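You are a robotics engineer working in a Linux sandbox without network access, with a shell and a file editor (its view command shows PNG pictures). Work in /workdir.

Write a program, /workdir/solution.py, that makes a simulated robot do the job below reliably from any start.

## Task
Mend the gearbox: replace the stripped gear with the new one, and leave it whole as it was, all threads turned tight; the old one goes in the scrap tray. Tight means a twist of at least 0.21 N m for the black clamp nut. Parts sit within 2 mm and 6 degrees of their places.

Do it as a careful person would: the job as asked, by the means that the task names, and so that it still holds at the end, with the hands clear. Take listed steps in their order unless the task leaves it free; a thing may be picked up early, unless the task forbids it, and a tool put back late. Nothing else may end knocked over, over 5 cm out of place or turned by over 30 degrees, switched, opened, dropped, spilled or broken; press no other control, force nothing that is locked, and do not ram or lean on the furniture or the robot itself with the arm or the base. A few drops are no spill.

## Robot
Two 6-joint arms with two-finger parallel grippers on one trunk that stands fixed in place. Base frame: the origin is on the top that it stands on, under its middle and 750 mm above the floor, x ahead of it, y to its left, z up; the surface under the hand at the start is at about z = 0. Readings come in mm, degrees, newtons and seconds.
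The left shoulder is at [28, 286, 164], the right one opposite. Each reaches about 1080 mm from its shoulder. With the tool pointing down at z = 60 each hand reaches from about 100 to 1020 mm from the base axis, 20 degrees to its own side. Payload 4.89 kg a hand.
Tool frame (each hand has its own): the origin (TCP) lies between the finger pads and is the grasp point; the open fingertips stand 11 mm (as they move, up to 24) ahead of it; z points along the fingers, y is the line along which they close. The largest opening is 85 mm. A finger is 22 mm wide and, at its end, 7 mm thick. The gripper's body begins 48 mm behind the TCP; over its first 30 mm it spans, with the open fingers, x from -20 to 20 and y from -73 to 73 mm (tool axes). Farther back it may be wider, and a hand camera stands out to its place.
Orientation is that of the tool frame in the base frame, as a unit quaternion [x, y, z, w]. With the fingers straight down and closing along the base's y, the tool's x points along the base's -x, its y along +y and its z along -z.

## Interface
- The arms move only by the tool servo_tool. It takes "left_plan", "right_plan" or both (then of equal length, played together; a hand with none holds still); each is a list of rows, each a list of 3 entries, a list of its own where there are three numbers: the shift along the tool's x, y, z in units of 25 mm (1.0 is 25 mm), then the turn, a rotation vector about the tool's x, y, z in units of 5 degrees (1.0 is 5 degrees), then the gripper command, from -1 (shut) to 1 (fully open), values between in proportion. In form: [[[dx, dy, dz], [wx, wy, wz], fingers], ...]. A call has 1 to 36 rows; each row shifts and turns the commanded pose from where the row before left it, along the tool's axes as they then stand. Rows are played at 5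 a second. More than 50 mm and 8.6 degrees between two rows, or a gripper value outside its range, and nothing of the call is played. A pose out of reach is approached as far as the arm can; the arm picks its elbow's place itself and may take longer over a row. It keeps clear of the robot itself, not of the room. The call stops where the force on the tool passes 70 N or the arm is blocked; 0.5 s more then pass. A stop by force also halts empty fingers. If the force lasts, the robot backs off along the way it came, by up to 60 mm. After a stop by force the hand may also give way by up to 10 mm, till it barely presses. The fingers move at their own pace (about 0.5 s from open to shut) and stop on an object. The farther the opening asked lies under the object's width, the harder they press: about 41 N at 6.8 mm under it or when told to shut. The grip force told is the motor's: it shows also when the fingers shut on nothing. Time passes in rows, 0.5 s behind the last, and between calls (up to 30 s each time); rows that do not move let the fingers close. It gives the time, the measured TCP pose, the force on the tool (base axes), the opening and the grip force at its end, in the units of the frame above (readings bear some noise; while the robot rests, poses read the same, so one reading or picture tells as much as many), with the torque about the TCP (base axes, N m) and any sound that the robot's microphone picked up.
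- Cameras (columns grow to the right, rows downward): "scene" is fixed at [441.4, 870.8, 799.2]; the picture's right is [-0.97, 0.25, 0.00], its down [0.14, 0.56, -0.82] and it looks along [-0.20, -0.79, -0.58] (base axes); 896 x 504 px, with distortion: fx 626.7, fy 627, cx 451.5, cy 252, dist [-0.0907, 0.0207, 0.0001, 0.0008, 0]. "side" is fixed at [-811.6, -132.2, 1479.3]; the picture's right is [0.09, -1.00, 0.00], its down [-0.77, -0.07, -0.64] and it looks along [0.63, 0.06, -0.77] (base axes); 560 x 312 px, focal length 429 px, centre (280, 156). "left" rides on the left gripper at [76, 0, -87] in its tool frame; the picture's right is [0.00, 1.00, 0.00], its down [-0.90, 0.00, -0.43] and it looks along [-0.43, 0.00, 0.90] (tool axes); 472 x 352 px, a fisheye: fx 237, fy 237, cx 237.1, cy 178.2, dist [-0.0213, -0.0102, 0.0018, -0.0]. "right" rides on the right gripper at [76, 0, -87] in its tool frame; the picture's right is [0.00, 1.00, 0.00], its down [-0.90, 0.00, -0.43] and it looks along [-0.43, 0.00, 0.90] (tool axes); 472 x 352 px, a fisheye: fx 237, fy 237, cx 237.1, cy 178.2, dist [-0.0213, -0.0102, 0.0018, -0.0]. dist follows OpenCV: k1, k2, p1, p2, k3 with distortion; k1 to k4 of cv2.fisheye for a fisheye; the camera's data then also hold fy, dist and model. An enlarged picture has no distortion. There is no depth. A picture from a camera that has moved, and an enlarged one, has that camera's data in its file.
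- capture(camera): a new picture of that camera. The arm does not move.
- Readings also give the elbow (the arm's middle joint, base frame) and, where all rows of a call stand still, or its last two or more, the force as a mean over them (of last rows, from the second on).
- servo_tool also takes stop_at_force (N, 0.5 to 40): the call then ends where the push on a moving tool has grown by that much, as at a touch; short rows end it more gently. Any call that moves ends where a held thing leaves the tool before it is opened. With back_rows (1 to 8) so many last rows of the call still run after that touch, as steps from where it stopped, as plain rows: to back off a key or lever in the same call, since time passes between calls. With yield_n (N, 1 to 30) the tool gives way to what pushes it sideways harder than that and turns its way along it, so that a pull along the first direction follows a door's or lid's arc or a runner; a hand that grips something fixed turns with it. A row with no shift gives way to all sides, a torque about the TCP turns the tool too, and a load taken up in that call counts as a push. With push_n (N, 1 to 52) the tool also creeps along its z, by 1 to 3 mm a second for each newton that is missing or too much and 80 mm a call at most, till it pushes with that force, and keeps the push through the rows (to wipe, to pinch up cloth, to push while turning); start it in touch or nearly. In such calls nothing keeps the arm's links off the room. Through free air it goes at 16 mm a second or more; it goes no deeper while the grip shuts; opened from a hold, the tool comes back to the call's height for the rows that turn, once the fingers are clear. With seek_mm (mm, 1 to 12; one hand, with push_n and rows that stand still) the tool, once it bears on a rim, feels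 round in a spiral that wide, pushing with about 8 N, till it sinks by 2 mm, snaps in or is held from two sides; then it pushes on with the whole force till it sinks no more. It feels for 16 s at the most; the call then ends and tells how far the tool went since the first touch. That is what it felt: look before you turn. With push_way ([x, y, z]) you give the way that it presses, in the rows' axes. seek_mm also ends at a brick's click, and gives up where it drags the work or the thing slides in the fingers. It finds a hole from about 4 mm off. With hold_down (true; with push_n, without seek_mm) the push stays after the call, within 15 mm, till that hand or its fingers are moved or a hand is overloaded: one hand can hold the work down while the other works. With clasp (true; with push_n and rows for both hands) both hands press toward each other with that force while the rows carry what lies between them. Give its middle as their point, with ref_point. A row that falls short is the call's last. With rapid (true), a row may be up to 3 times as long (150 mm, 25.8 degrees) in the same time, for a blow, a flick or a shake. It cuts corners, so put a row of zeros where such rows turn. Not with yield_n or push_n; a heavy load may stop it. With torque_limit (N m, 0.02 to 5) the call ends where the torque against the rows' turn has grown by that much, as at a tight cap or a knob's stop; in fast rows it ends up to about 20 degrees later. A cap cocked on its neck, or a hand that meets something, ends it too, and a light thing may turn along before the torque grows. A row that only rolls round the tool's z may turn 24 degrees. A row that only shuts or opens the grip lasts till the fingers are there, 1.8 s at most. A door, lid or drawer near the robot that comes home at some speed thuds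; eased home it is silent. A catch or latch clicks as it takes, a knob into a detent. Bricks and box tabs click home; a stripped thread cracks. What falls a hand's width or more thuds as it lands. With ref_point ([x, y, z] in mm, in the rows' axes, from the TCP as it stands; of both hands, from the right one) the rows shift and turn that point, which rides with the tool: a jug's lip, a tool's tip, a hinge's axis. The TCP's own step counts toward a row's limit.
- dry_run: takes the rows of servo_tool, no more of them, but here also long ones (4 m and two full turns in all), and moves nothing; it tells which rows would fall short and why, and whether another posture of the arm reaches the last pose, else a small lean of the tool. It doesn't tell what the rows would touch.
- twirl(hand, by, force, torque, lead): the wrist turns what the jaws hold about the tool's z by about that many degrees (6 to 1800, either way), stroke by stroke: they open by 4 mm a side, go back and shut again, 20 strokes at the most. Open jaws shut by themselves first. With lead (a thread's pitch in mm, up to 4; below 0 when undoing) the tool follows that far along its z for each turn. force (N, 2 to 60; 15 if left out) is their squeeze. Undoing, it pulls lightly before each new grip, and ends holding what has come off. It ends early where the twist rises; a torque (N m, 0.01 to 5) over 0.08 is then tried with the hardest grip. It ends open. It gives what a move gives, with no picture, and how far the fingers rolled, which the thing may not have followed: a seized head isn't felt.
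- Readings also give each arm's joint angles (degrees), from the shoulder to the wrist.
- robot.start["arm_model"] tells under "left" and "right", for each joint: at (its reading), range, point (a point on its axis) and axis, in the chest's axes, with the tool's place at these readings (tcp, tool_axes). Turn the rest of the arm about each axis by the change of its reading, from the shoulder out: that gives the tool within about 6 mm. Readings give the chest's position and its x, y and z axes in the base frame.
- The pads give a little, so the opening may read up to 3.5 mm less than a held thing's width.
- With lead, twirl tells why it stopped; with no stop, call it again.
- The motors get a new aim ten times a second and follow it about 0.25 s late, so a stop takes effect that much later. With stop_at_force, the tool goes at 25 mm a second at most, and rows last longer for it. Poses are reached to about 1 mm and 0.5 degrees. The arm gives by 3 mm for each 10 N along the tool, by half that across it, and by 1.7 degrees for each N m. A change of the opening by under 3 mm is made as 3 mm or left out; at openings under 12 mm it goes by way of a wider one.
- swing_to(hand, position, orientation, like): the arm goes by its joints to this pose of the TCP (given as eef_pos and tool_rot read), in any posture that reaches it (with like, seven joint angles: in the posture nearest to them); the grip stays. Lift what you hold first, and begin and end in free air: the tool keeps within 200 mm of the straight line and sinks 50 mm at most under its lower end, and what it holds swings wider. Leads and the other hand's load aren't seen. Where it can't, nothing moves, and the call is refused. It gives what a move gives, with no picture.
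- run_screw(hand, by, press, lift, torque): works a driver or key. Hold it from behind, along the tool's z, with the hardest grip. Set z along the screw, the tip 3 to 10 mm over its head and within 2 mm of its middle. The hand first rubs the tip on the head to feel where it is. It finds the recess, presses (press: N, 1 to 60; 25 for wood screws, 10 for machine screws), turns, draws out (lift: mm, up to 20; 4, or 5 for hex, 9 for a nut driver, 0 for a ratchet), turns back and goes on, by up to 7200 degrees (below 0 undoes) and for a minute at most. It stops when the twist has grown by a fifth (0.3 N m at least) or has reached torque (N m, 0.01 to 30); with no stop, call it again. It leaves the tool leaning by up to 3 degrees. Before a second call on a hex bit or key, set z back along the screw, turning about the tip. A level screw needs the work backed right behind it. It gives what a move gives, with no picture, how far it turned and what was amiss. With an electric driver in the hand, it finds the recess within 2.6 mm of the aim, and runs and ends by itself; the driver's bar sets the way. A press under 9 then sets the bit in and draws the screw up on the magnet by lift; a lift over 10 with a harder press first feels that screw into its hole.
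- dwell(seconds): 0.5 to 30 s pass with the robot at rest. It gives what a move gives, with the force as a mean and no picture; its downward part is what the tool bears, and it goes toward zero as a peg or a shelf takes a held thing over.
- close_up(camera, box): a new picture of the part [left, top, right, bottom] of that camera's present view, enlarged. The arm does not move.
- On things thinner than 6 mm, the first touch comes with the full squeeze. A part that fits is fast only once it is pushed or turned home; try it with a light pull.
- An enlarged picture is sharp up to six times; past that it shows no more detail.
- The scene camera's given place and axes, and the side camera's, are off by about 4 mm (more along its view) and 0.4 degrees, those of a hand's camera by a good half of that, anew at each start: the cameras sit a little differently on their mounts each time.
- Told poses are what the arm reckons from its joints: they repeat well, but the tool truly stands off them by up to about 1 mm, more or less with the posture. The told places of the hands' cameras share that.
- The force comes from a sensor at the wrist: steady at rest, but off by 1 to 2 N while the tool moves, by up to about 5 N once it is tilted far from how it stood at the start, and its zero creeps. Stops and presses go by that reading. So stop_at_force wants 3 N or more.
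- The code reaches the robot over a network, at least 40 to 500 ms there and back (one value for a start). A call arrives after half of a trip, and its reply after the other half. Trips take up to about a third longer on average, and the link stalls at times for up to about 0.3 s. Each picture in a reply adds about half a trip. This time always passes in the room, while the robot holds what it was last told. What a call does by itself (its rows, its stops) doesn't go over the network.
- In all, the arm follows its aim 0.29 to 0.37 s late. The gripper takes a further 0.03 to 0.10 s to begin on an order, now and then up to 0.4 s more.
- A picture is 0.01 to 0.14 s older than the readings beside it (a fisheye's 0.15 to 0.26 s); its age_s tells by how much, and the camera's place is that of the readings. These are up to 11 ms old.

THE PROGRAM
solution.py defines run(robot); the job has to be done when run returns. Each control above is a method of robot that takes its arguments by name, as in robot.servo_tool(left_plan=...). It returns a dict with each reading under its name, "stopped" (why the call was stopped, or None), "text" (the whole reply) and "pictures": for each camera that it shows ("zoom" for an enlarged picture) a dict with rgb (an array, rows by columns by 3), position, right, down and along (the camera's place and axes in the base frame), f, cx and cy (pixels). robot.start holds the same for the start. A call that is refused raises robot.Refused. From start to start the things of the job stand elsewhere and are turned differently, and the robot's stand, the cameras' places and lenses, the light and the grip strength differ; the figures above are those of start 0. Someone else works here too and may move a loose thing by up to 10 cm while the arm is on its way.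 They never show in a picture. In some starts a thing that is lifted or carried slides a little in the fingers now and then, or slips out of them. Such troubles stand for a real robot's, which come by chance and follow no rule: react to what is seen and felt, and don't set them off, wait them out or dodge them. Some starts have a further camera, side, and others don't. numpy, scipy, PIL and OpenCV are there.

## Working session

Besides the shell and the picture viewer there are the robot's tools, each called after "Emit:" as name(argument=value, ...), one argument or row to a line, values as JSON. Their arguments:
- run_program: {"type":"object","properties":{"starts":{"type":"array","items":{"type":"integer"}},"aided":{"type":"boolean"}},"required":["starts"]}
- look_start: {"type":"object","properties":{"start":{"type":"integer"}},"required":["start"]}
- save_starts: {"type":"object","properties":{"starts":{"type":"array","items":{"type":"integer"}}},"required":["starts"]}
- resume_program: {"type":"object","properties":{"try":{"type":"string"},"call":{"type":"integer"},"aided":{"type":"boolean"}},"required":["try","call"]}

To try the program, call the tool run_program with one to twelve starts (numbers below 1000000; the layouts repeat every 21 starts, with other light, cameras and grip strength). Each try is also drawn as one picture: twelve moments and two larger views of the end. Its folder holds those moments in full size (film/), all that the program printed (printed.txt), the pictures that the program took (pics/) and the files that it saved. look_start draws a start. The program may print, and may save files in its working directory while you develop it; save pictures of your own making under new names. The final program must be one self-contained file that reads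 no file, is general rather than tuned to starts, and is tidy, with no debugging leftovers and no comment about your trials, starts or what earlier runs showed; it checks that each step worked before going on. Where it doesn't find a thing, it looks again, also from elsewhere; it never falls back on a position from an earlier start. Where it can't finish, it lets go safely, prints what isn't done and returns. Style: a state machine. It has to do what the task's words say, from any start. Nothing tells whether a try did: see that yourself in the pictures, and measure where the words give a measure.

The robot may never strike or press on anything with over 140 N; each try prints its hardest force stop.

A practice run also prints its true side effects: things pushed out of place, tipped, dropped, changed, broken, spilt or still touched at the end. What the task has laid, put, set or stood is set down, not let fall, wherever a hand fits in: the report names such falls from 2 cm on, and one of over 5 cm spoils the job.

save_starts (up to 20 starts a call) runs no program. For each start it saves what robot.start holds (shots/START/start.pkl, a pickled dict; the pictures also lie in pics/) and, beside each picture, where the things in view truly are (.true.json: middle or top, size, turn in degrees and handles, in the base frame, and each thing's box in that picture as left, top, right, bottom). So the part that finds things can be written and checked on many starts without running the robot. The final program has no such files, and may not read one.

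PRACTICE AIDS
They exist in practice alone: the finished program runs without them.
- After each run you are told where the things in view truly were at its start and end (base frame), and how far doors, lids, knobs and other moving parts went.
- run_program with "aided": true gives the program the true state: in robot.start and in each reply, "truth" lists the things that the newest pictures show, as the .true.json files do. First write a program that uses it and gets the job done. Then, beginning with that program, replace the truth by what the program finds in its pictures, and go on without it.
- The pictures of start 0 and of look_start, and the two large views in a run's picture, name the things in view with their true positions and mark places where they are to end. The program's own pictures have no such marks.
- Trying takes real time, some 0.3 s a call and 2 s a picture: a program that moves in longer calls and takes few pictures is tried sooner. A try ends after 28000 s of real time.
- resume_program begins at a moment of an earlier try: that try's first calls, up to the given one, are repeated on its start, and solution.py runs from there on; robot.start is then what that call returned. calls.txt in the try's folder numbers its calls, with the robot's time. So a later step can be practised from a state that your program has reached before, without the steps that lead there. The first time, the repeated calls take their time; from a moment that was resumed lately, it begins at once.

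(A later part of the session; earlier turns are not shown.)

```bash
cd /workdir && cat src/f_hand.py src/h_eyes.py
```

```text
# ---------------------------------------------------------------------------------------------- hands

WIDE_OPEN, SHUT = 85.0, 0.0


class Trouble(Exception):
    """A step did not go as planned."""


class Missing(Trouble):
    """A thing is not where it was thought to be."""

    def __init__(self, thing):
        super().__init__(f"the {thing.name} is not where it was expected")
        self.thing = thing


def between(start, goal, pace=45.0, roll=0.0, count=None):
    """Poses a row apart from start to goal. Of the ways round the tool's axis it takes the one nearest to roll."""
    tilt = turn_of(tipping(start[:3, 2], goal[:3, 2]))
    twist = roll + wrap(yaw_of(inverse(turn(*tilt) @ start) @ goal) - roll)
    way = goal[:3, 3] - start[:3, 3]
    count = count or int(max(length(way) / pace, np.hypot(length(tilt), twist) / 8.3)) + 1
    facing_only = shift(*-start[:3, 3]) @ start
    return [shift(*start[:3, 3] + share * way) @ turn(*share * tilt) @ facing_only @ turn(z=share * twist)
            for share in np.arange(1, count + 1) / count]


def raised(pose, by):
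    return shift(z=by) @ pose


def finger_balls(opening):
    return np.vstack([rod([0, side * (opening / 2 + 12), -40], [0, side * opening / 2, fingertip(opening) - 11], 11, 4)
                      for side in (1, -1)])


def finger_room(tool, width, points):
    """How far points stay from fingers that come down on something this wide."""
    x, y, z = carried(inverse(tool), points).T
    behind = fingertip(width) - z
    return np.max([np.abs(x) - 11, np.abs(y) - width / 2 - 14 - 0.3 * behind, -behind], 0).min()


class Hand:
    """One arm with its gripper and camera. `aim` is the commanded pose of the tool and `tool` the measured one."""

    def __init__(self, robot, name):
        self.robot, self.name, self.side = robot, name, 1 if name == "left" else -1
        self.read(robot.start)
        self.aim, self.spread = self.tool, min(self.opening, WIDE_OPEN)
        self.load = self.hold = None
        self.mount_error, self.calibrated = np.eye(4), False
        self.lens = self.view_of(robot.start["pictures"][name])

    def read(self, reply):
        self.tool = shift(*reply[f"{self.name}_eef_pos"])
        self.tool[:3, :3] = Rotation.from_quat(reply[f"{self.name}_tool_rot"]).as_matrix()
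        self.opening = reply[f"{self.name}_opening"]
        self.force = np.array(reply[f"{self.name}_wrist_force"])
        self.twist = reply[f"{self.name}_wrist_torque"][2]

    def posture(self, tool=None):
        return Posture(self.side, (self.aim if tool is None else tool)[None])

    def rows(self, track):
        steps = [inverse(before) @ after for before, after in zip([self.aim, *track], track)]
        fingers = min(self.spread / WIDE_OPEN * 2 - 1, 1.0)
        return {f"{self.name}_plan": [[np.round(step[:3, 3] / 25, 6).tolist(), np.round(turn_of(step) / 5, 6).tolist(),
                                       fingers] for step in steps]}

    def can_follow(self, track):
        sparse = track[::-(len(track) // 36 + 1)][::-1]
        return "fall short" not in self.robot.dry_run(**self.rows(sparse))["text"]

    def follow(self, track, **options):
        """Plays a track of poses, one to a row. Tells whether the call was stopped on the way."""
        for first in range(0, len(track), 36):
            start, rows = self.aim, track[first:first + 36]
            reply = self.robot.servo_tool(**self.rows(rows), **options)
            self.read(reply)
            stopped = reply["stopped"]
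            self.aim = self.tool if stopped or "push_n" in options else rows[-1]
            if stopped and "row's line" in stopped:
                line = [pose for a, b in zip([start, *rows], rows) for pose in between(a, b, 0.2)]
                self.aim = min(line, key=lambda pose: length(pose[:3, 3] - self.tool[:3, 3]))
            if self.load and self.spread == SHUT and self.opening < 3:
                self.lose_load(start)
            if stopped:
                return True
        return False

    def retrace(self, track):
        """Goes a few rows back along a track on which it was stopped."""
        nearest = np.argmin([length((pose - self.aim)[:3, 3]) + length(turn_of(inverse(pose) @ self.aim))
                             for pose in track])
        self.follow(track[max(nearest - 3, 0):max(nearest, 1)][::-1])

    def lose_load(self, start):
        """Notes that the held part has fallen, a little way back from where the hand has stopped."""
        part, back = self.load, (start - self.tool)[:3, 3]
        point = (self.tool @ self.hold)[:3, 3] + unit(back) * min(length(back) / 2, 50)
        part.pose, part.place, self.load = shift(*point[:2]), "lost", None
        raise Trouble(f"the {part.name} slipped out of the fingers")

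    def grip(self, part, width):
        """Shuts the fingers on a part; opens them again if what they close on is not as wide as it should be."""
        self.set_fingers(SHUT)
        if abs(self.opening - width) > 3:
            self.set_fingers(max(self.opening, width) + 12)
            return False
        self.load, self.hold = part, inverse(self.tool) @ part.pose
        self.hold[1, 3] = 0
        return True

    def let_go(self):
        self.set_fingers(self.opening + 12)
        self.load = None

    def go(self, track):
        if self.follow(track + track[-1:]):
            raise Trouble(f"the {self.name} arm was stopped on its way")

    def move(self, goal, pace=45.0):
        self.go(between(self.aim, goal, pace))

    def feel(self, goal, force, pace=2.0):
        """Moves until something resists; tells whether it did."""
        return self.follow(between(self.aim, goal, pace) + [goal], stop_at_force=force)

    def press(self, track, force, **options):
        self.follow(track, push_n=force, push_way=np.round(-self.aim[2, :3], 4).tolist(), **options)

    def roll(self, angle, advance=0.0, **options):
        count = int(abs(angle) / 23.5) + 1
        shares = np.arange(1, count + 1) / count
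        return self.follow([self.aim @ upright(share * advance * UP, share * angle) for share in shares], **options)

    def draw_up(self, height):
        """Rises gently to a height; where something catches, eases off and wiggles. Tells whether it got there."""
        for wiggle in (2, -4, 4, -2):
            if self.aim[2, 3] > height - 1 or not self.feel(raised(self.aim, height - self.aim[2, 3]), 5, 5):
                return True
            for _ in range(5):
                if self.force[2] < -4.5:
                    self.move(raised(self.aim, -2))
            self.roll(wiggle)
        return False

    def set_fingers(self, spread):
        self.spread = spread
        self.follow([self.aim])

    def settle(self, goal, within=(0.25, 0.25, 1.0)):
        """Brings the tool in free air closer to a nearby goal than the arm's least step, by small detours."""
        for _ in range(5):
            off, turned = self.tool[:3, 3] - self.aim[:3, 3], turn_of(inverse(self.aim) @ self.tool)
            self.aim = shift(*off - off.clip(-0.3, 0.3)) @ self.aim @ turn(*turned - turned.clip(-0.2, 0.2))
            miss = self.tool[:3, 3] - goal[:3, 3]
            wide = np.abs(miss) > within
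            if not wide.any() and length(turn_of(inverse(goal) @ self.tool)) < 0.5:
                return
            self.go([shift(*-2 * np.sign(miss) * wide) @ goal, goal])

    def tips(self):
        """The fingers and their load, as balls in the tool frame."""
        if not self.load:
            return finger_balls(self.spread)
        return np.vstack([finger_balls(self.opening), riding(self.hold[None], self.load.balls())[0]])

    def body(self, tools=None):
        """The whole arm as balls, at its aim or at each of several tool poses."""
        tools = self.aim[None] if tools is None else tools
        return np.hstack([Posture(self.side, tools).whole, riding(tools, self.tips())])

    def view_of(self, picture):
        view = View(picture, self.mount_error, self.tool, self.opening)
        view.screens = self.load.screens(self.tool @ self.hold) if self.load else []
        return view

    def look(self):
        return self.view_of(self.robot.capture(camera=self.name)["pictures"][self.name])

    def look_at(self, point, half):
        """An enlarged picture of what lies within `half` of a point."""
        local = carried(inverse(self.lens.told) @ self.lens.tool @ inverse(self.tool), point)
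        size = np.array(self.lens.rgb.shape[1::-1])
        reach = int(np.clip(self.lens.data["f"] * np.arctan(half / length(local)), 30, size[1] / 2))
        centre = np.clip(self.lens.pixels(local), reach, size - reach).astype(int)
        box = np.concatenate([centre - reach, centre + reach]).tolist()
        return self.view_of(self.robot.close_up(camera=self.name, box=box)["pictures"]["zoom"])


# ---------------------------------------------------------------------------------------------- finding things

LEVEL, IN_FINGERS, ANYHOW = (2, 2, 0, 0, 0, 2), (1, 1, 0.5, 0.5, 0.5, 2), (4, 4, 4, 15, 15, 3)
SURE = 0.33


def sweep(span, outline, step):
    """Turns that cover a span finely enough for a search with this step."""
    count = int(np.radians(span) * length(outline[:, 0, :2]).max() / (1.6 * step)) + 1
    count = 7 * (count // 7 + 1) if count > 3 else count
    return (np.arange(count) - (count - 1) / 2) * span / count


def locate(view, outline, guess, half, span, leeway=LEVEL):
    """Finds an outline within `half` of a guess and within a span of turns; gives how well it agrees, and its pose."""
    step = max(0.45, 1.1 / view.scale(guess[:3, 3]), half / 150)
    pose = search([view], outline, guess, half, step, sweep(span, outline, step))[0][1]
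    pose = fit([view], outline, pose, leeway)
    return agreement(view, outline, pose), pose


def best_of(results):
    return max(results, key=lambda result: result[0])


def locate_in_depth(view, outline, guess, half, span):
    """Like locate, for a camera whose place along its view is not well known."""
    step = length(view.eye - carried(guess, outline[:, 0].mean(0))) / 70
    heights = np.linspace(-12, 12, int(24 / step) + 2)
    return best_of(locate(view, outline, raised(guess, z), half, span, (2, 2, step, 0, 0, 2)) for z in heights)


def refine(views, part, guess):
    """Fits a part to several views from a rough pose; gives the weight of the evidence, the agreement and the pose."""
    outline = np.vstack([part.outline, part.underside])
    for view in views:
        view.screens = []
    pose = guess if part.toothed else fit(views, part.rims, guess, ANYHOW, (3, 2, 2))
    if part.period:
        squarest = max(views, key=lambda view: view.sees(pose[:3, 3]) * abs(unit(view.eye - pose[:3, 3]) @ pose[:3, 2]))
        pose = locate(squarest, outline, pose, 4, part.period, ANYHOW)[1]
    for reaches in ((2, 1.5, 1.5), (1, 1, 0.7, 0.5)):
        pose = fit(views, outline, pose, ANYHOW, reaches)
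        for view in views:
            view.screens = part.screens(pose)
    shares = np.array([agreement(view, outline, pose) for view in views])
    return shares @ np.sqrt([len(visible(view, outline, pose)) for view in views]), shares.mean(), pose


def red_area(view, points):
    """Marks the red points of a grid; a dull red, as of a reflection, does not count."""
    r, g, b = np.moveaxis(view.sample(view.tone, points), -1, 0)
    red = (r - g > 0.45) & (g - b < 0.3 * (r - g)) & view.sees(points)
    return red & (r - g > 0.6 * np.median((r - g)[red])) if red.any() else red


def red_tray(views, centre, half):
    """The pose of the largest red area, if a gear fits into it."""
    points = grid([*centre[:2], 10], half, 3)
    red = ndimage.binary_fill_holes(np.any([red_area(view, points) for view in views], 0))
    depth = 3 * ndimage.distance_transform_edt(red)
    if depth.max() < 45:
        return None
    areas = ndimage.label(depth > 30)[0]
    (x, y), (long, wide), angle = cv2.minAreaRect(points[areas == areas.flat[depth.argmax()], :2].astype(np.float32))
    return upright([x, y, 0], angle + 90 * (wide > long))


class Eyes:
    """Keeps the bench up to date from the hand cameras' pictures."""

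    def __init__(self, bench, room, planner):
        self.bench, self.room, self.planner = bench, room, planner
        self.overviews = []

    def overlook(self, hand):
        self.overviews.append(hand.look())
        self.room.add(self.overviews[-1])

    def guesses(self, thing):
        """The likeliest poses of the gearbox or of the spares tray in the overviews."""
        middle, half = shift(x=300), (300, 820)
        if thing is self.bench.case:
            found = search(self.overviews, self.bench.case_sketch(), middle, half, 3, np.arange(0, 360, 4), 3)
            return [pose for _, pose in found]

        def is_light(pose):
            points = grid(pose[:3, 3], 30, 10)
            return any(view.sample(view.tone, points).mean() > np.median(view.tone[table_in(view)])
                       for view in self.overviews if view.sees(points).all())

        outline = np.vstack([thing.outline, circle(29, 10)])
        found = search(self.overviews, outline, middle, half, 3, np.arange(0, 180, 3), 8)
        return sorted((pose for _, pose in found), key=lambda pose: not is_light(pose))

    def vantages(self, point, slant=0.0):
        """Takes a hand to look down on a point from high above, each time from another side."""
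        views = list(itertools.product(range(0, 360, 30), (15, 0, -15)))
        tools = np.array([pointing_down(point, yaw, lean) @ shift(14, 0, -300) for yaw, lean in views])
        leans, taken = np.array([0.6 * abs(15 - lean - slant) for _, lean in views]), []
        for _ in range(3):
            options = []
            for hand in self.planner.hands:
                costs = self.planner.costs(hand, tools[:, None], hand.tips(), travelling=True) + leans
                costs += self.planner.effort(hand, hand.aim, tools) + 100 * bool(hand.load)
                costs += 4 * slant * (not hand.calibrated)
                costs += sum(60 * np.maximum(tools[:, :3, 0] @ side, 0) for side in taken)
                options.append((-costs.min(), hand, tools[costs.argmin()]))
            merit, hand, tool = best_of(options)
            if merit == -np.inf:
                return
            taken.append(tool[:3, 0])
            self.planner.make_way(hand, [tool])
            self.planner.travel(hand, tool)
            yield hand

    def find(self, thing, guess, tries=3):
        """Looks from high above for a thing that stands upright around a guessed pose. Tells whether it is there."""
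        point = guess[:3, 3] + thing.size[2] / 2 * UP
        for hand in itertools.islice(self.vantages(point), tries):
            if thing is self.bench.scrap:
                pose = red_tray([hand.look()], point, 240)
                if pose is not None:
                    thing.pose = pose
                    return True
                continue
            view = hand.look_at(point, 170)
            if thing is self.bench.case:
                found = search([view], self.bench.case_sketch(), guess, 130, 2, np.arange(0, 360, 3))[0][1]
                outline = self.bench.case_outline(with_gears=False)
            else:
                outline, step = thing.outline, 2.0 if thing is self.bench.cover else 0.8
                found = search([view], outline, guess, 135, step, sweep(thing.period, outline, step))[0][1]
            view = hand.look_at(carried(found, outline[:, 0].mean(0)), thing.size[0] / 2 + 15)
            share, pose = locate_in_depth(view, outline, found, 8, thing.period if thing.period < 360 else 8)
            pose = raised(pose, guess[2, 3] - pose[2, 3])
            if share > SURE and not self.is_another(thing, pose):
                self.note(thing, pose)
                return True
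        return False

    def is_another(self, thing, pose):
        """Tells whether what was taken for a thing at this pose is one of the known parts."""
        return any(length(part.centre(part.pose) - thing.centre(pose)) < 11 for part in self.bench.standing()
                   if isinstance(thing, Part) and isinstance(part, Part) and part is not thing)

    def sightings(self, part, centre, half, step):
        """Looks into a box from three sides. Gives the agreement and the pose of what may be the part, best first."""
        reach = min(1.2 * half[0] + part.size[0] / 2, 200)
        views = [hand.look_at(centre, reach) for hand in self.vantages(centre, slant=25)]
        if not views:
            return []
        found = [refine(views, part, guess) for guess in hunt(views, part.rims, part.toothed, centre, half, step)]
        found.sort(key=lambda entry: -entry[0])
        if part.toothed:
            found += [refine(views, part, pose @ shift(z=8) @ turn(x=180)) for _, _, pose in found[:4]]
        distinct = []
        for _, share, pose in sorted(found, key=lambda entry: -entry[0]):
            if not self.is_another(part, pose) and all(apart(pose, other) > 25 for _, other in distinct):
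                distinct.append((share, pose))
        return distinct

    def seek(self, part, point):
        """Looks for a part that may lie anyhow around a point. Tells whether it is there."""
        for _, guess in self.sightings(part, np.array([*point[:2], 52]), (150, 150, 54), 3.0)[:2]:
            for share, pose in self.sightings(part, part.centre(guess), (24, 24, 24), 1.5)[:1]:
                if share > 0.8 * SURE:
                    part.pose = pose
                    return True
        return False

    def note(self, thing, pose):
        if thing is self.bench.case:
            self.bench.move_case(pose)
        else:
            thing.pose = pose

    def calibrate(self, hand, thing):
        """Works out how the camera sits on its hand, from a thing seen at several angles of the wrist."""
        is_case = thing is self.bench.case
        outline = self.bench.case_outline(with_gears=False) if is_case else thing.outline
        home, views, poses = hand.aim, [], []
        low, high = self.planner.roll_range(hand, home)
        present = hand.posture().roll[0]
        middle = np.clip(present, low + 110, high - 110) if high - low > 220 else (low + high) / 2
        for roll in np.clip(middle + np.array([-110, 0, 110]) * (1 if present < middle else -1), low, high):
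            hand.roll(roll - hand.posture().roll[0])
            hand.follow([hand.aim])
            views.append(hand.look_at(carried(thing.pose, outline[:, 0].mean(0)), thing.size[0] / 2 + 12))
            share, pose = locate_in_depth(views[-1], outline, thing.pose, 14, thing.period if thing.period < 360 else 5)
            poses.append(pose)
            if share < 0.8 * SURE:
                raise Missing(thing)
        hand.roll(present - hand.posture().roll[0])
        hand.follow([home])
        terms = np.vstack([np.hstack([np.eye(3)[:, :2], -view.pose[:3, :3]]) for view in views])
        seen = np.concatenate([pose[:3, 3] - thing.pose[2, 3] * UP for pose in poses])
        solution, misfit = np.linalg.lstsq(terms, seen, rcond=None)[:2]
        if misfit.sum() > 6:
            raise Missing(thing)
        for view in views:
            view.pose = view.pose @ shift(*solution[2:])
        self.note(thing, upright([*solution[:2], thing.pose[2, 3]], yaw_of(poses[1])))
        for view in views:
            view.screens = self.bench.screens()
        if is_case:
            self.read_gears(views[1])
            outline = self.bench.case_outline()
        pose, error = fit(views, outline, thing.pose, LEVEL, mount_leeway=(1.5, 1.5, 1.5, 0.25, 0.25, 0.25))
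        self.note(thing, pose)
        hand.mount_error, hand.calibrated = hand.mount_error @ shift(*solution[2:]) @ error, True

    def read_gears(self, view):
        """Notes how the gears in the case are turned. One of them at least has to show on its shaft."""
        shares = []
        for part in self.bench.inside():
            if part.toothed:
                share, pose = locate(view, part.outline, part.pose, 1.5, part.period, (0.5, 0.5, 0, 0, 0, 2))
                shares.append(share)
                if share > 0.6 * SURE:
                    part.pose = upright(part.pose[:3, 3], yaw_of(pose))
        if max(shares) < SURE:
            raise Missing(self.bench.case)

    def sight_case(self, hand):
        """Measures the gearbox and the gears in it from close by."""
        bench, case = self.bench, self.bench.case
        view = hand.look_at(carried(case.pose, [-8, 0, 76]), 88)
        share, pose = locate(view, bench.case_outline(with_gears=False), case.pose, 14, 16)
        if share < 0.6 * SURE:
            raise Missing(case)
        bench.move_case(pose)
        view.screens += bench.screens()
        self.read_gears(view)
        bench.move_case(fit([view], bench.case_outline(), case.pose, LEVEL))

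    def sight(self, hand, part):
        """Measures a part that stands under the hand."""
        bench, inside = self.bench, part.place == "case"
        if not hand.calibrated:
            self.calibrate(hand, bench.case if inside else part)
        if inside:
            self.sight_case(hand)
        view = hand.look_at(carried(part.pose, [part.middle / 2, 0, part.size[2] / 2]), min(part.size[0] / 2 + 18, 85))
        view.screens = bench.screens()
        floors = (0, bench.TRAY_FLOOR) if part.toothed and not inside else (part.pose[2, 3],)
        share, pose = best_of(locate(view, part.outline, raised(part.pose, floor - part.pose[2, 3]), 3 if inside else 15,
                                     part.period if part.period < 360 else 8) for floor in floors)
        if share > SURE:
            part.pose = pose
        if share <= SURE or (inside and not bench.is_seated(part)):
            raise Missing(part)

    def sight_load(self, hand):
        """Measures how a part sits in the fingers. Tells whether it could be made out."""
        part, expected = hand.load, hand.tool @ hand.hold
        view = hand.look_at(part.centre(expected), min(part.size[0] / 2 + 14, 80))
        view.screens = []
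        outline = part.outline if hand.hold[2, 2] < -0.9 else np.vstack([part.outline, part.underside])
        share, pose = locate(view, outline, expected, 4, min(part.period, 10), IN_FINGERS)
        slid_share, slid_pose = best_of(locate(view, outline, expected @ shift(z=-down), 8, min(part.period, 20), ANYHOW)
                                        for down in (0, 3, 6))
        if slid_share > share + 0.1:
            share, pose = slid_share, slid_pose
        if share > SURE:
            hand.hold = inverse(hand.tool) @ pose
        return share > SURE

    def sight_scrap_tray(self, hand, target):
        """Makes sure that the tray's floor reaches all round the place for the stripped gear."""
        view, points = hand.look(), grid(target[:3, 3], 110, 2)
        red, seen = red_area(view, points), view.sees(points)
        stray = ndimage.binary_opening(~ndimage.binary_fill_holes(red | ~seen), iterations=2)
        near = length(points - target[:3, 3]) < 42
        if stray[near].any() or not red[near].any():
            raise Missing(self.bench.scrap)
```

```bash
cd /workdir && cat src/c_edges.py src/d_things.py
```

```text
# ---------------------------------------------------------------------------------------------- outlines
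# An outline is an array of edge points, each given by three vectors: its place, the way in which the edge runs,
# and the side from which it shows.

BACKLASH, ADDENDUM, DEDENDUM = 0.11, 1.74, 2.48


def edges(points, tangents, sides=UP):
    return np.stack(np.broadcast_arrays(points, tangents, sides), 1)


def from_beside(outline):
    return edges(outline[:, 0], outline[:, 1], np.cross(outline[:, 1], UP))


def from_beneath(outline):
    return edges(outline[:, 0], outline[:, 1], -UP)


def placed(pose, outline):
    return outline @ pose[:3, :3].T + np.outer([1, 0, 0], pose[:3, 3])


def circle(radius, z, x=0.0):
    outward = heading(np.linspace(0, 360, int(24 + 2.5 * radius), endpoint=False))
    return edges(outward * radius + [x, 0, z], np.cross(UP, outward))


def teeth(count, z, phase=0.0):
    """The face of an involute gear of module 2, whose pitch radius equals its count; a tooth points along phase."""
    def involute(radius):
        pressure = np.arccos(np.minimum(1, count * np.cos(np.radians(20)) / radius))
        return np.tan(pressure) - pressure

    def flank(radius, side):
        half = (np.pi / 2 - BACKLASH) / count + involute(count) - involute(radius)
        return radius * heading(side * np.degrees(half))

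    points = [(count + ADDENDUM) * heading(0), (count - DEDENDUM) * heading(180 / count)]
    tangents = [heading(90), heading(90 + 180 / count)]
    for radius, side in itertools.product(count + np.array([-1.6, -0.3, 0.9]), (1, -1)):
        points.append(flank(radius, side))
        tangents.append(side * unit(points[-1] - flank(radius + 0.05, side)))
    tooth = edges(points, tangents)
    return np.vstack([placed(upright(z * UP, phase + 360 * k / count), tooth) for k in range(count)])


def rectangle(long, wide, z, x=0.0, corner=12.0, spacing=3.0):
    """The straight sides of a rectangle with round corners."""
    sides = []
    for angle, reach, span in ((0, long, wide), (90, wide, long), (180, long, wide), (270, wide, long)):
        along = np.arange(corner - span / 2, span / 2 - corner + 0.1, spacing)
        sides.append(placed(upright([x, 0, 0], angle), edges([[reach / 2, y, z] for y in along], heading(90))))
    return np.vstack(sides)


def nudge(step):
    return shift(*step[:3]) @ turn(*step[3:])


def facing(eye, outline):
    return (unit(eye - outline[:, 0]) * outline[:, 2]).sum(1) > 0.05


def visible(view, outline, pose):
    there = placed(pose, outline)
    return outline[view.sees(there[:, 0]) & facing(view.eye, there)]


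def edge_frames(view, outline):
    """Where an outline's points lie in a picture, and the directions across its edge there."""
    spots = view.project(outline[:, 0])
    along = unit(view.project(outline[:, 0] + 0.2 * outline[:, 1]) - spots)
    return spots, along[:, ::-1] * [1, -1]


def find_edges(view, spots, across, reach):
    """For each spot the offset in pixels of the likeliest edge within reach, and that edge's strength."""
    steps = np.arange(-np.ceil(reach) - 1.5, np.ceil(reach) + 1.6, 0.5)
    line = (spots[:, None] + steps[None, :, None] * across[:, None]).astype(np.float32)
    profile = sum(cv2.remap(view.tone, *np.moveaxis(line + np.float32(k * across[:, None, ::-1] * [1, -1]), -1, 0),
                            cv2.INTER_CUBIC, borderMode=cv2.BORDER_REPLICATE) for k in (-1, 0, 1)) / 3
    slope = length(profile[:, 2:] - profile[:, :-2])
    before, here, after, steps = slope[:, :-2], slope[:, 1:-1], slope[:, 2:], steps[2:-2]
    merit = np.sqrt(here) * ((here >= before) & (here > after)) * np.exp(-(steps / reach) ** 2)
    pick = np.arange(len(spots)), merit.argmax(1)
    bend = np.minimum(before[pick] - 2 * here[pick] + after[pick], -1e-6)
    offset = steps[pick[1]] + np.clip(0.25 * (before[pick] - after[pick]) / bend, -0.25, 0.25)
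    return offset, here[pick] * (merit[pick] > 0)


def match(view, outline, pose, reach):
    """Pairs the visible points of a part's outline with edges: gives points, edge spots, directions, weights."""
    outline = visible(view, outline, pose)
    if len(outline) < 6:
        return None
    spots, across = edge_frames(view, placed(pose, outline))
    scale = view.scale(carried(pose, outline[:, 0].mean(0)))
    offset, strength = find_edges(view, spots, across, max(2.0, reach * scale))
    weight = strength ** 2 / (strength ** 2 + 0.035 ** 2)
    return outline[:, 0], spots + across * offset[:, None], across, weight, scale


def fit(views, outline, pose, leeway, reaches=(1.5, 0.8, 0.5, 0.4), mount_leeway=None):
    """Moves a pose until the outline lies on the views' edges.

    leeway tells how far each of the pose's six values may be off, in its own frame. With mount_leeway the
    error of the camera's mount is fitted too, and given as well.
    """
    spread = np.array([*leeway, *(mount_leeway or [0] * 6)], float)
    free = np.flatnonzero(spread)
    step = np.zeros(12)
    cameras = [view.pose for view in views]

    def misses(step, pairs):
        part, mount = pose @ nudge(step[:6]), nudge(step[6:])
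        return np.concatenate([((view.pixels(carried(inverse(camera @ mount) @ part, points)) - found) * across).sum(1)
                               for view, camera, (points, found, across, _, _) in pairs])

    for reach in reaches:
        pairs = [(view, camera, match(view, outline, pose @ nudge(step[:6]), reach))
                 for view, camera in zip(views, cameras)]
        pairs = [pair for pair in pairs if pair[2]]
        if not pairs:
            break
        trust = np.concatenate([pair[2][3] for pair in pairs])
        slack = np.concatenate([np.full(len(pair[2][3]), max(0.5, 0.35 * reach * pair[2][4])) for pair in pairs])
        miss = misses(step, pairs)
        slopes = np.column_stack([(misses(step + 0.01 * np.eye(12)[k], pairs) - miss) / 0.01 for k in free])
        change = np.zeros(len(free))
        for _ in range(6):
            weighted = slopes.T * trust / (slack ** 2 + (miss + slopes @ change) ** 2) / 3
            change = -np.linalg.solve(weighted @ slopes + np.diag(spread[free] ** -2),
                                      weighted @ miss + step[free] / spread[free] ** 2)
        step[free] += change
        for view, camera in zip(views, cameras):
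            view.pose = camera @ nudge(step[6:])
    fitted = pose @ nudge(step[:6])
    return (fitted, nudge(step[6:])) if mount_leeway else fitted


def edge_map(tone, blur, faint):
    """A picture's edges as complex numbers: the size tells how clear, the angle twice the way they run."""
    tone = cv2.GaussianBlur(tone, (0, 0), blur)
    slope = (cv2.Sobel(tone, -1, 0, 1) - 1j * cv2.Sobel(tone, -1, 1, 0)) / 8
    strongest = cv2.dilate((np.abs(slope) ** 2).sum(2), np.ones((3, 3)))
    return (slope ** 2).sum(2) / (strongest + faint ** 2)


def agreement(view, outline, pose):
    """How well an outline lies on a picture's edges: about 0 where it is not, 0.5 to 0.8 where it is."""
    shown = placed(pose, visible(view, outline, pose))
    if len(shown) < 6:
        return 0.0
    spots, across = edge_frames(view, shown)
    found = edge_map(view.tone, max(0.9, 0.2 * view.scale(shown[:, 0].mean(0))), 0.004)
    found = ndimage.map_coordinates(found, spots.T[::-1], order=1)
    wanted = -(across @ [1, 1j]) ** 2
    return float((found.conj() * (wanted - wanted.mean())).real.sum() / max(len(shown), 0.15 * len(outline)))


def edge_field(views, points, step):
    """The views' edges on a plane grid, with angles that count from its first axis to its second."""
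    total, count = 0, 0
    for view in views:
        cell = step * view.scale(points.mean((0, 1)))
        tone = view.sample(cv2.GaussianBlur(view.tone, (0, 0), max(0.3, 0.5 * cell)), points)
        seen = cv2.resize(view.sees(points[::4, ::4]).astype(np.float32), points.shape[1::-1])
        total, count = total - seen * edge_map(tone, 0.7, 0.025).conj(), count + seen
    return total / np.maximum(count, min(len(views), 1.5))


def search(views, outline, guess, half, step, yaws, most=1):
    """Slides and turns an outline in the plane of a guessed pose; gives the best places as (score, pose)."""
    shapes = [placed(turn(z=yaw), outline) for yaw in yaws]
    shapes = [shape[facing(views[0].eye, placed(guess, shape))] for shape in shapes]
    margin = int(length(outline[:, 0, :2]).max() / step) + 2
    points = grid(0, np.add(half, margin * step), step)
    size = [fft.next_fast_len(n) for n in points.shape[:2]]
    layer = 2 * step
    levels = np.unique(np.round(np.vstack(shapes)[:, 0, 2] / layer))
    fields = [fft.fft2(edge_field(views, carried(guess, points + level * layer * UP), step), size) for level in levels]
    inside = np.s_[margin:points.shape[0] - margin, margin:points.shape[1] - margin]
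    best, best_yaw = np.full(points[inside].shape[:2], -1.0), np.zeros(points[inside].shape[:2])
    for yaw, shape in zip(yaws, shapes):
        spectrum = np.zeros(size, np.complex64)
        for level, level_field in zip(levels, fields):
            spots, tangents, _ = shape[np.round(shape[:, 0, 2] / layer) == level, :, :2].transpose(1, 2, 0)
            stamp = np.zeros(size, np.complex64)
            np.add.at(stamp, tuple(np.round(spots / step).astype(int)), (tangents[0] + 1j * tangents[1]) ** 2)
            spectrum += level_field * fft.fft2(stamp).conj()
        score = fft.ifft2(spectrum).real[inside] / max(len(shape), 1)
        best_yaw[score > best] = yaw
        best = np.maximum(best, score)
    return [(best[peak], guess @ upright(points[inside][peak], best_yaw[peak])) for peak in peaks(best, margin, most)]


def peaks(scores, spacing, most):
    """Where the highest local maxima lie."""
    found = np.argwhere(scores == ndimage.maximum_filter(scores, spacing))
    return sorted(map(tuple, found), key=lambda peak: -scores[peak])[:most]


def directions(count, lowest=-1.0):
    """Directions spread evenly from straight up to a lowest upward part."""
    z = np.linspace(1, lowest, count)[:, None]
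    return np.sqrt(1 - z ** 2) * heading(137.508 * np.arange(count)) + z * UP


def rim_clues(view, cells, ways, toothed):
    """For each way and cell, how much a picture suggests a rim there. Teeth show as edges that run all ways."""
    def spread(image, mm):
        return ndimage.gaussian_filter(image, mm * scale)

    scale, spots = view.scale(cells.mean((0, 1, 2))), view.project(cells)
    found = edge_map(view.tone, 0.3 * scale, 0.025 / scale)
    common = spread(found, 1.7)
    clues = spread(np.abs(found), 1.7) - np.abs(common) if toothed else common / (np.abs(common) + 0.2)
    clues = ndimage.map_coordinates(clues - spread(clues, 6), np.moveaxis(spots, -1, 0)[::-1], order=1)
    if toothed:
        return clues
    slopes = np.stack([(view.project(cells + axis) - spots) @ [1, 1j] for axis in np.eye(3)], -1) / scale
    shadows = ((slopes @ way) ** 2 for way in ways)
    return np.array([np.float32((clues.conj() * shadow).real / np.maximum(np.abs(shadow), 0.5)) for shadow in shadows])


def hunt(views, rims, toothed, centre, half, step):
    """Searches a box over the table for a part's round rims at any tilt; gives its likeliest poses."""
    margin = int(length(rims[:, 0]).max() / step) + 1
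    ticks = [middle + step * np.arange(-reach // step - margin, reach // step + margin + 1)
             for middle, reach in zip(centre, half)]
    cells = np.stack(np.meshgrid(*ticks, indexing="ij"), -1)
    ways = directions(1 if toothed else 40, 0.0)
    clues = np.zeros((len(ways), *cells.shape[:3]), np.float32)
    for view in views:
        clues += rim_clues(view, cells, ways, toothed)
    clues[..., ticks[2] < -1.5 * step] = -1
    inside = cells[(slice(margin, -margin),) * 3]
    found = []
    for axes in np.split(directions(120), 6):
        scores = np.zeros((len(axes), *inside.shape[:3]), np.float32)
        for score, axis in zip(scores, axes):
            shape = placed(tipping(UP, axis), rims)
            shown = sum(facing(view.eye - centre, shape) for view in views) > len(views) / 3
            for point, tangent, _ in shape[shown]:
                corner = np.round(point / step).astype(int) + margin
                score += clues[np.abs(ways @ tangent).argmax()][tuple(map(slice, corner, corner + score.shape))]
            score /= np.sqrt(max(shown.sum(), 1))
        found += [shift(*inside[peak]) @ tipping(UP, axes[scores[(..., *peak)].argmax()])
                  for peak in peaks(scores.max(0), 7, 5)]
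    return found


# ---------------------------------------------------------------------------------------------- things

@dataclass(eq=False)
class Thing:
    """Something on the table. Its box is centred `middle` along x; discs (radius, z) hide what lies behind."""
    name: str
    size: tuple
    outline: np.ndarray = None
    discs: tuple = ()
    period: float = 360.0
    middle: float = 0.0
    pose: np.ndarray = None

    def distance(self, points):
        """How far points lie outside the box; below zero inside."""
        local = carried(inverse(self.pose @ shift(self.middle, 0, self.size[2] / 2)), points)
        beyond = np.abs(local) - np.array(self.size) / 2
        return length(np.maximum(beyond, 0)) + np.minimum(beyond.max(-1), 0)

    def level_distance(self, points):
        return self.distance(np.asarray(points) * [1, 1, 0] + (self.pose[2, 3] + self.size[2] / 2) * UP)

    def balls(self):
        """Balls that fill the footprint, in the thing's own frame."""
        long, wide = (np.linspace(10 - span / 2, span / 2 - 10, int(span / 20) + 1) for span in self.size[:2])
        return np.array([[self.middle + x, y, 10, 10] for x in long for y in wide])


@dataclass(eq=False)
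class Grasp:
    """The tool's pose in a part's frame, and how wide the part is between the fingers."""
    tool: np.ndarray
    width: float
    lean: float


@dataclass(eq=False)
class Part(Thing):
    """A part of the gearbox. The fingers take it where it is `width` across, their tips `bite` over its foot.

    Its place is "case", "table", "scrap" or "hand" when all is well, and "lost" or "askew" when not.
    """
    rims: np.ndarray = None
    underside: np.ndarray = None
    seat: tuple = (0, 0, 0)
    width: float = 0.0
    bite: float = 0.0
    foot_width: float = 0.0
    most_lean: int = 15
    stand_off: float = 60.0
    grasp_yaws: tuple = tuple(range(0, 360, 30))
    seat_yaws: tuple = (0, 90, 180, 270)
    place: str = "case"
    relays: int = 0

    @property
    def toothed(self):
        return 0 < self.period < 360

    def centre(self, pose):
        return carried(pose, self.size[2] / 2 * UP)

    def screens(self, pose):
        return [(pose @ shift(z=z), radius) for radius, z in self.discs]

    def grasp(self, yaw, lean=0.0):
        """The more the fingers lean, the nearer to their lower corners they take the part."""
        aside = lean / 5
        tips = (self.bite + (11 - abs(aside)) * np.sin(np.radians(abs(lean)))) * UP
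        return Grasp(pointing_down(tips, yaw, lean) @ shift(aside, 0, -fingertip(self.width)), self.width, lean)

    def foot_grasp(self, yaw, lean):
        tips = (5 * np.sin(np.radians(abs(lean))) - 9) * UP
        tool = turn(x=180) @ pointing_down(tips, yaw, lean) @ shift(z=-fingertip(self.foot_width))
        return Grasp(tool, self.foot_width, lean)

    def grasps(self, most_lean):
        """The grasps that come from above, as the part lies now."""
        ways = list(itertools.product(self.grasp_yaws, range(-most_lean, most_lean + 1, 15)))
        grasps = [self.grasp(yaw, lean) for yaw, lean in ways]
        grasps += [self.foot_grasp(yaw, lean) for yaw, lean in ways if self.foot_width]
        return [grasp for grasp in grasps if tilt_of(self.pose @ grasp.tool) > 128]


def wheel_rims(count, top):
    return np.vstack([circle(count, 7), circle(12, top), from_beneath(circle(count, 1))])


def middle_gear(name, place):
    return Part(name, (60, 60, 20.2), np.vstack([teeth(28, 8, 180 / 28), teeth(12, 20.2), circle(4.1, 20.2)]),
                discs=((29, 0), (29, 8), (13, 20.2)), period=90, rims=wheel_rims(28, 20.2),
                underside=from_beneath(np.vstack([teeth(28, 0, 180 / 28), circle(4.1, 0)])), seat=(-16, 0, 54.3),
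                width=26.6, bite=10.8, foot_width=59.3, grasp_yaws=tuple(range(15, 360, 30)), place=place)


def output_gear():
    return Part("output gear", (76, 76, 33), np.vstack([teeth(36, 8, 5), circle(11.8, 32.5), circle(4.05, 33)]),
                discs=((37, 0), (37, 8), (12, 20), (11, 32.5)), period=10, rims=wheel_rims(36, 33),
                underside=from_beneath(np.vstack([teeth(36, 0, 5), circle(4.1, 0)])), seat=(32, 0, 65),
                width=24, bite=13, foot_width=75.3)


def clear_cover():
    boss = np.vstack([circle(18.8, 15.55), circle(12.2, 16)])
    outline = np.vstack([rectangle(156, 92, 3.7, -32, spacing=4), boss, circle(3.45, 4, -48)])
    return Part("cover", (156, 92, 16), outline, discs=((18.5, 4), (18.5, 15.55)), middle=-32,
                rims=np.vstack([boss, from_beside(circle(19, 4))]), underside=from_beneath(outline), seat=(32, 0, 76),
                width=38, bite=6, seat_yaws=(0,))


def clamp_nut():
    top, bottom, foot = circle(14.75, 25), circle(14.85, 14.8), circle(7.3, 0)
    outline = np.vstack([top, from_beside(bottom), circle(3.25, 26)])
    underside = np.vstack([from_beside(np.vstack([top, foot])), from_beneath(np.vstack([bottom, foot, circle(4, 0)]))])
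    return Part("clamp nut", (30, 30, 26), outline, discs=((7, 0), (7, 7), (14.5, 14.8), (14.5, 25)), period=0,
                rims=np.vstack([outline, underside]), underside=underside, seat=(-16, 0, 80),
                width=30, bite=15, foot_width=15, most_lean=0, stand_off=0, seat_yaws=tuple(range(0, 360, 30)))


class Bench:
    """The things of the job and where they are."""
    TRAY_FLOOR, CASE_FLOOR = 4.0, 54.0

    def __init__(self):
        shafts = np.vstack([circle(3.0, 67.2, -56), circle(2.0, 86.7, -16), circle(3.05, 90.1, 32), circle(9, 65, 32)])
        self.case = Thing("gearbox", (170, 104, 76), np.vstack([shafts, rectangle(147.8, 84.5, 76, corner=6)]))
        self.shafts = Thing("shafts", (56, 8, 92), shafts, middle=8)
        self.scrap = Thing("scrap tray", (150, 130, 51), rectangle(149, 129, 24))
        self.spares = Thing("spares tray", (150, 130, 41), rectangle(149, 129, 14))
        self.pinion = Part("pinion", (27, 27, 10), teeth(12, 10), ((13, 10),), period=30, seat=(-56, 0, 54.2))
        self.old = middle_gear("stripped gear", "case")
        self.new = middle_gear("new gear", "lost")
        self.output, self.cover, self.nut = output_gear(), clear_cover(), clamp_nut()
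        self.parts = [self.pinion, self.old, self.new, self.output, self.cover, self.nut]
        self.case.pose = np.eye(4)
        for part in self.inside():
            part.pose = shift(*part.seat)

    def inside(self):
        return [part for part in self.parts if part.place == "case"]

    def standing(self):
        """The things whose places are known and that no hand holds."""
        parts = [part for part in self.parts if part.place not in ("hand", "lost")]
        return [self.case, self.shafts, self.scrap, self.spares, *parts]

    def move_case(self, pose):
        for part in self.inside():
            part.pose = pose @ inverse(self.case.pose) @ part.pose
        self.case.pose = self.shafts.pose = pose

    def case_outline(self, with_gears=True):
        parts = [placed(inverse(self.case.pose) @ part.pose, part.outline) for part in self.inside()
                 if with_gears or not part.toothed]
        return np.vstack([self.case.outline, *parts])

    def case_sketch(self):
        """The gearbox as it looks from too far to make out teeth."""
        rounds = [circle(radius, part.seat[2] + z, part.seat[0]) for part in self.inside()
                  for radius, z in part.discs if z > 7]
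        return np.vstack([rectangle(155, 91, 77, spacing=4), *rounds])

    def screens(self):
        return [screen for part in self.inside() for screen in part.screens(part.pose)]

    def clutter(self, part):
        """Points on all that the fingers may meet around a part."""
        floor = self.nut.seat[2] if self.cover.place == "case" else self.CASE_FLOOR
        sheets = [grid(part.pose[:3, 3] * [1, 1, 0], 70, 5), carried(self.case.pose, grid(floor * UP, (75, 45), 5))]
        return np.vstack([sheet.reshape(-1, 3) for sheet in sheets]
                         + [carried(thing.pose, thing.outline[:, 0]) for thing in self.standing() if thing is not part])

    def is_seated(self, part):
        off = inverse(self.case.pose @ shift(*part.seat)) @ part.pose
        return length(off[:3, 3]) < 1.6 and tilt_of(off) < 4 and (part is not self.cover or abs(yaw_of(off)) < 2.5)

    def sort_in(self, part):
        """Works out the place of a part that was found again, and levels its pose where it stands flat."""
        x, y, z = part.pose[:3, 3]
        if self.is_seated(part):
            part.place, z = "case", part.seat[2]
        elif tilt_of(part.pose) * part.size[0] < 150 and z < self.TRAY_FLOOR + 2:
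            in_scrap = part is self.old and self.scrap.level_distance([x, y, z]) < -10
            part.place, z = "scrap" if in_scrap else "table", self.TRAY_FLOOR * (z > self.TRAY_FLOOR / 2)
        else:
            part.place = "askew"
            return
        part.pose = upright([x, y, z], yaw_of(part.pose))

    def seats(self, part):
        """The poses in which a part sits in the case, a gear in mesh with the one that drives it."""
        phase = 0.0
        if part in (self.new, self.output):
            driver, count = (self.pinion, 28) if part is self.new else (self.new, 36)
            phase = -wrap(yaw_of(driver.pose) - yaw_of(self.case.pose), 30) * 12 / count
        return [self.case.pose @ upright(part.seat, phase + yaw) for yaw in part.seat_yaws]


def table_in(view):
    """Marks the bare table in a picture from high above: its largest smooth area of one tint."""
    def slope(image):
        return np.hypot(cv2.Sobel(image, -1, 1, 0), cv2.Sobel(image, -1, 0, 1)) / 8

    def largest(mask):
        labels = ndimage.label(ndimage.binary_opening(mask, iterations=3))[0]
        return labels == 1 + np.bincount(labels.ravel(), minlength=2)[1:].argmax()

    tone = cv2.GaussianBlur(view.tone, (0, 0), 0.9)
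    light = tone.mean(2)
    tint = cv2.GaussianBlur(tone - light[..., None], (0, 0), 1.0)
    smooth = (np.hypot(slope(light), 3 * length(slope(tint))) < 0.028) & (view.rgb.max(2) > 25)
    table = largest(smooth)
    return largest(table & (length(tint - np.median(tint[table], 0)) < 0.13) & (light > np.median(light[table]) - 0.75))


class Room:
    """Where the table is bare and where the air above it is free. What has not been seen free counts as taken."""
    CELL, TALLEST, BEHIND_STAND, WALLS = 10.0, 280.0, -80.0, (-190.0, 650.0)

    def __init__(self):
        self.floor = grid([170, 0, 0], (580, 1000), self.CELL)
        self.cells = self.floor[:, :, None] + np.arange(0, self.TALLEST + 100, self.CELL)[:, None] * UP
        self.seen_free = self.cells[..., 2] > self.TALLEST
        self.steepest = np.full(self.floor.shape[:2], np.inf)
        self.open_above = np.zeros(self.floor.shape[:2], bool)
        self.update([])

    def add(self, view):
        table = np.pad(table_in(view)[1:-1, 1:-1], 1).astype(np.float32)
        free = view.sample(table, self.cells.reshape(len(self.cells), -1, 3)).reshape(self.seen_free.shape) > 0.5
        self.seen_free |= free
        slant = np.where(view.sees(self.floor), length((self.floor - view.eye)[..., :2]) / view.eye[2], np.inf)
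        self.open_above = np.where(slant < self.steepest, free[..., 0], self.open_above)
        self.steepest = np.minimum(slant, self.steepest)

    def update(self, known):
        """Works out the distances to all that is neither free nor one of the known things."""
        harmless = np.any([self.open_above] + [thing.level_distance(self.floor) < 30 for thing in known], 0)
        taken = ~self.seen_free & ~harmless[..., None]
        edt = ndimage.distance_transform_edt
        self.distances = self.CELL * np.where(taken, 0.5 - edt(taken), edt(~taken) - 0.5)
        self.bare = self.CELL * (edt(self.seen_free[..., 0] & ~taken.any(2)) - 0.5)
        self.back = self._back_wall()

    def _back_wall(self):
        """A stand at the table's edge has the room behind it; where the table goes on, a wall may close it off."""
        x = self.floor[:, 0, 0]
        edge = x[(x < 0) & ((self.bare > 0).sum(1) < 12)].max(initial=x[0]) + self.CELL
        return edge if edge < self.BEHIND_STAND else self.WALLS[0]

    def _look_up(self, table, points):
        index = np.moveaxis((points - self.floor[0, 0]) / self.CELL, -1, 0)[:table.ndim]
        return ndimage.map_coordinates(table, index, order=1, mode="nearest")

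    def gaps(self, balls):
        return np.minimum(self._look_up(self.distances, balls[..., :3]), self.WALLS[1] - balls[..., 0]) - balls[..., 3]

    def bare_radius(self, points):
        return self._look_up(self.bare, points)
```

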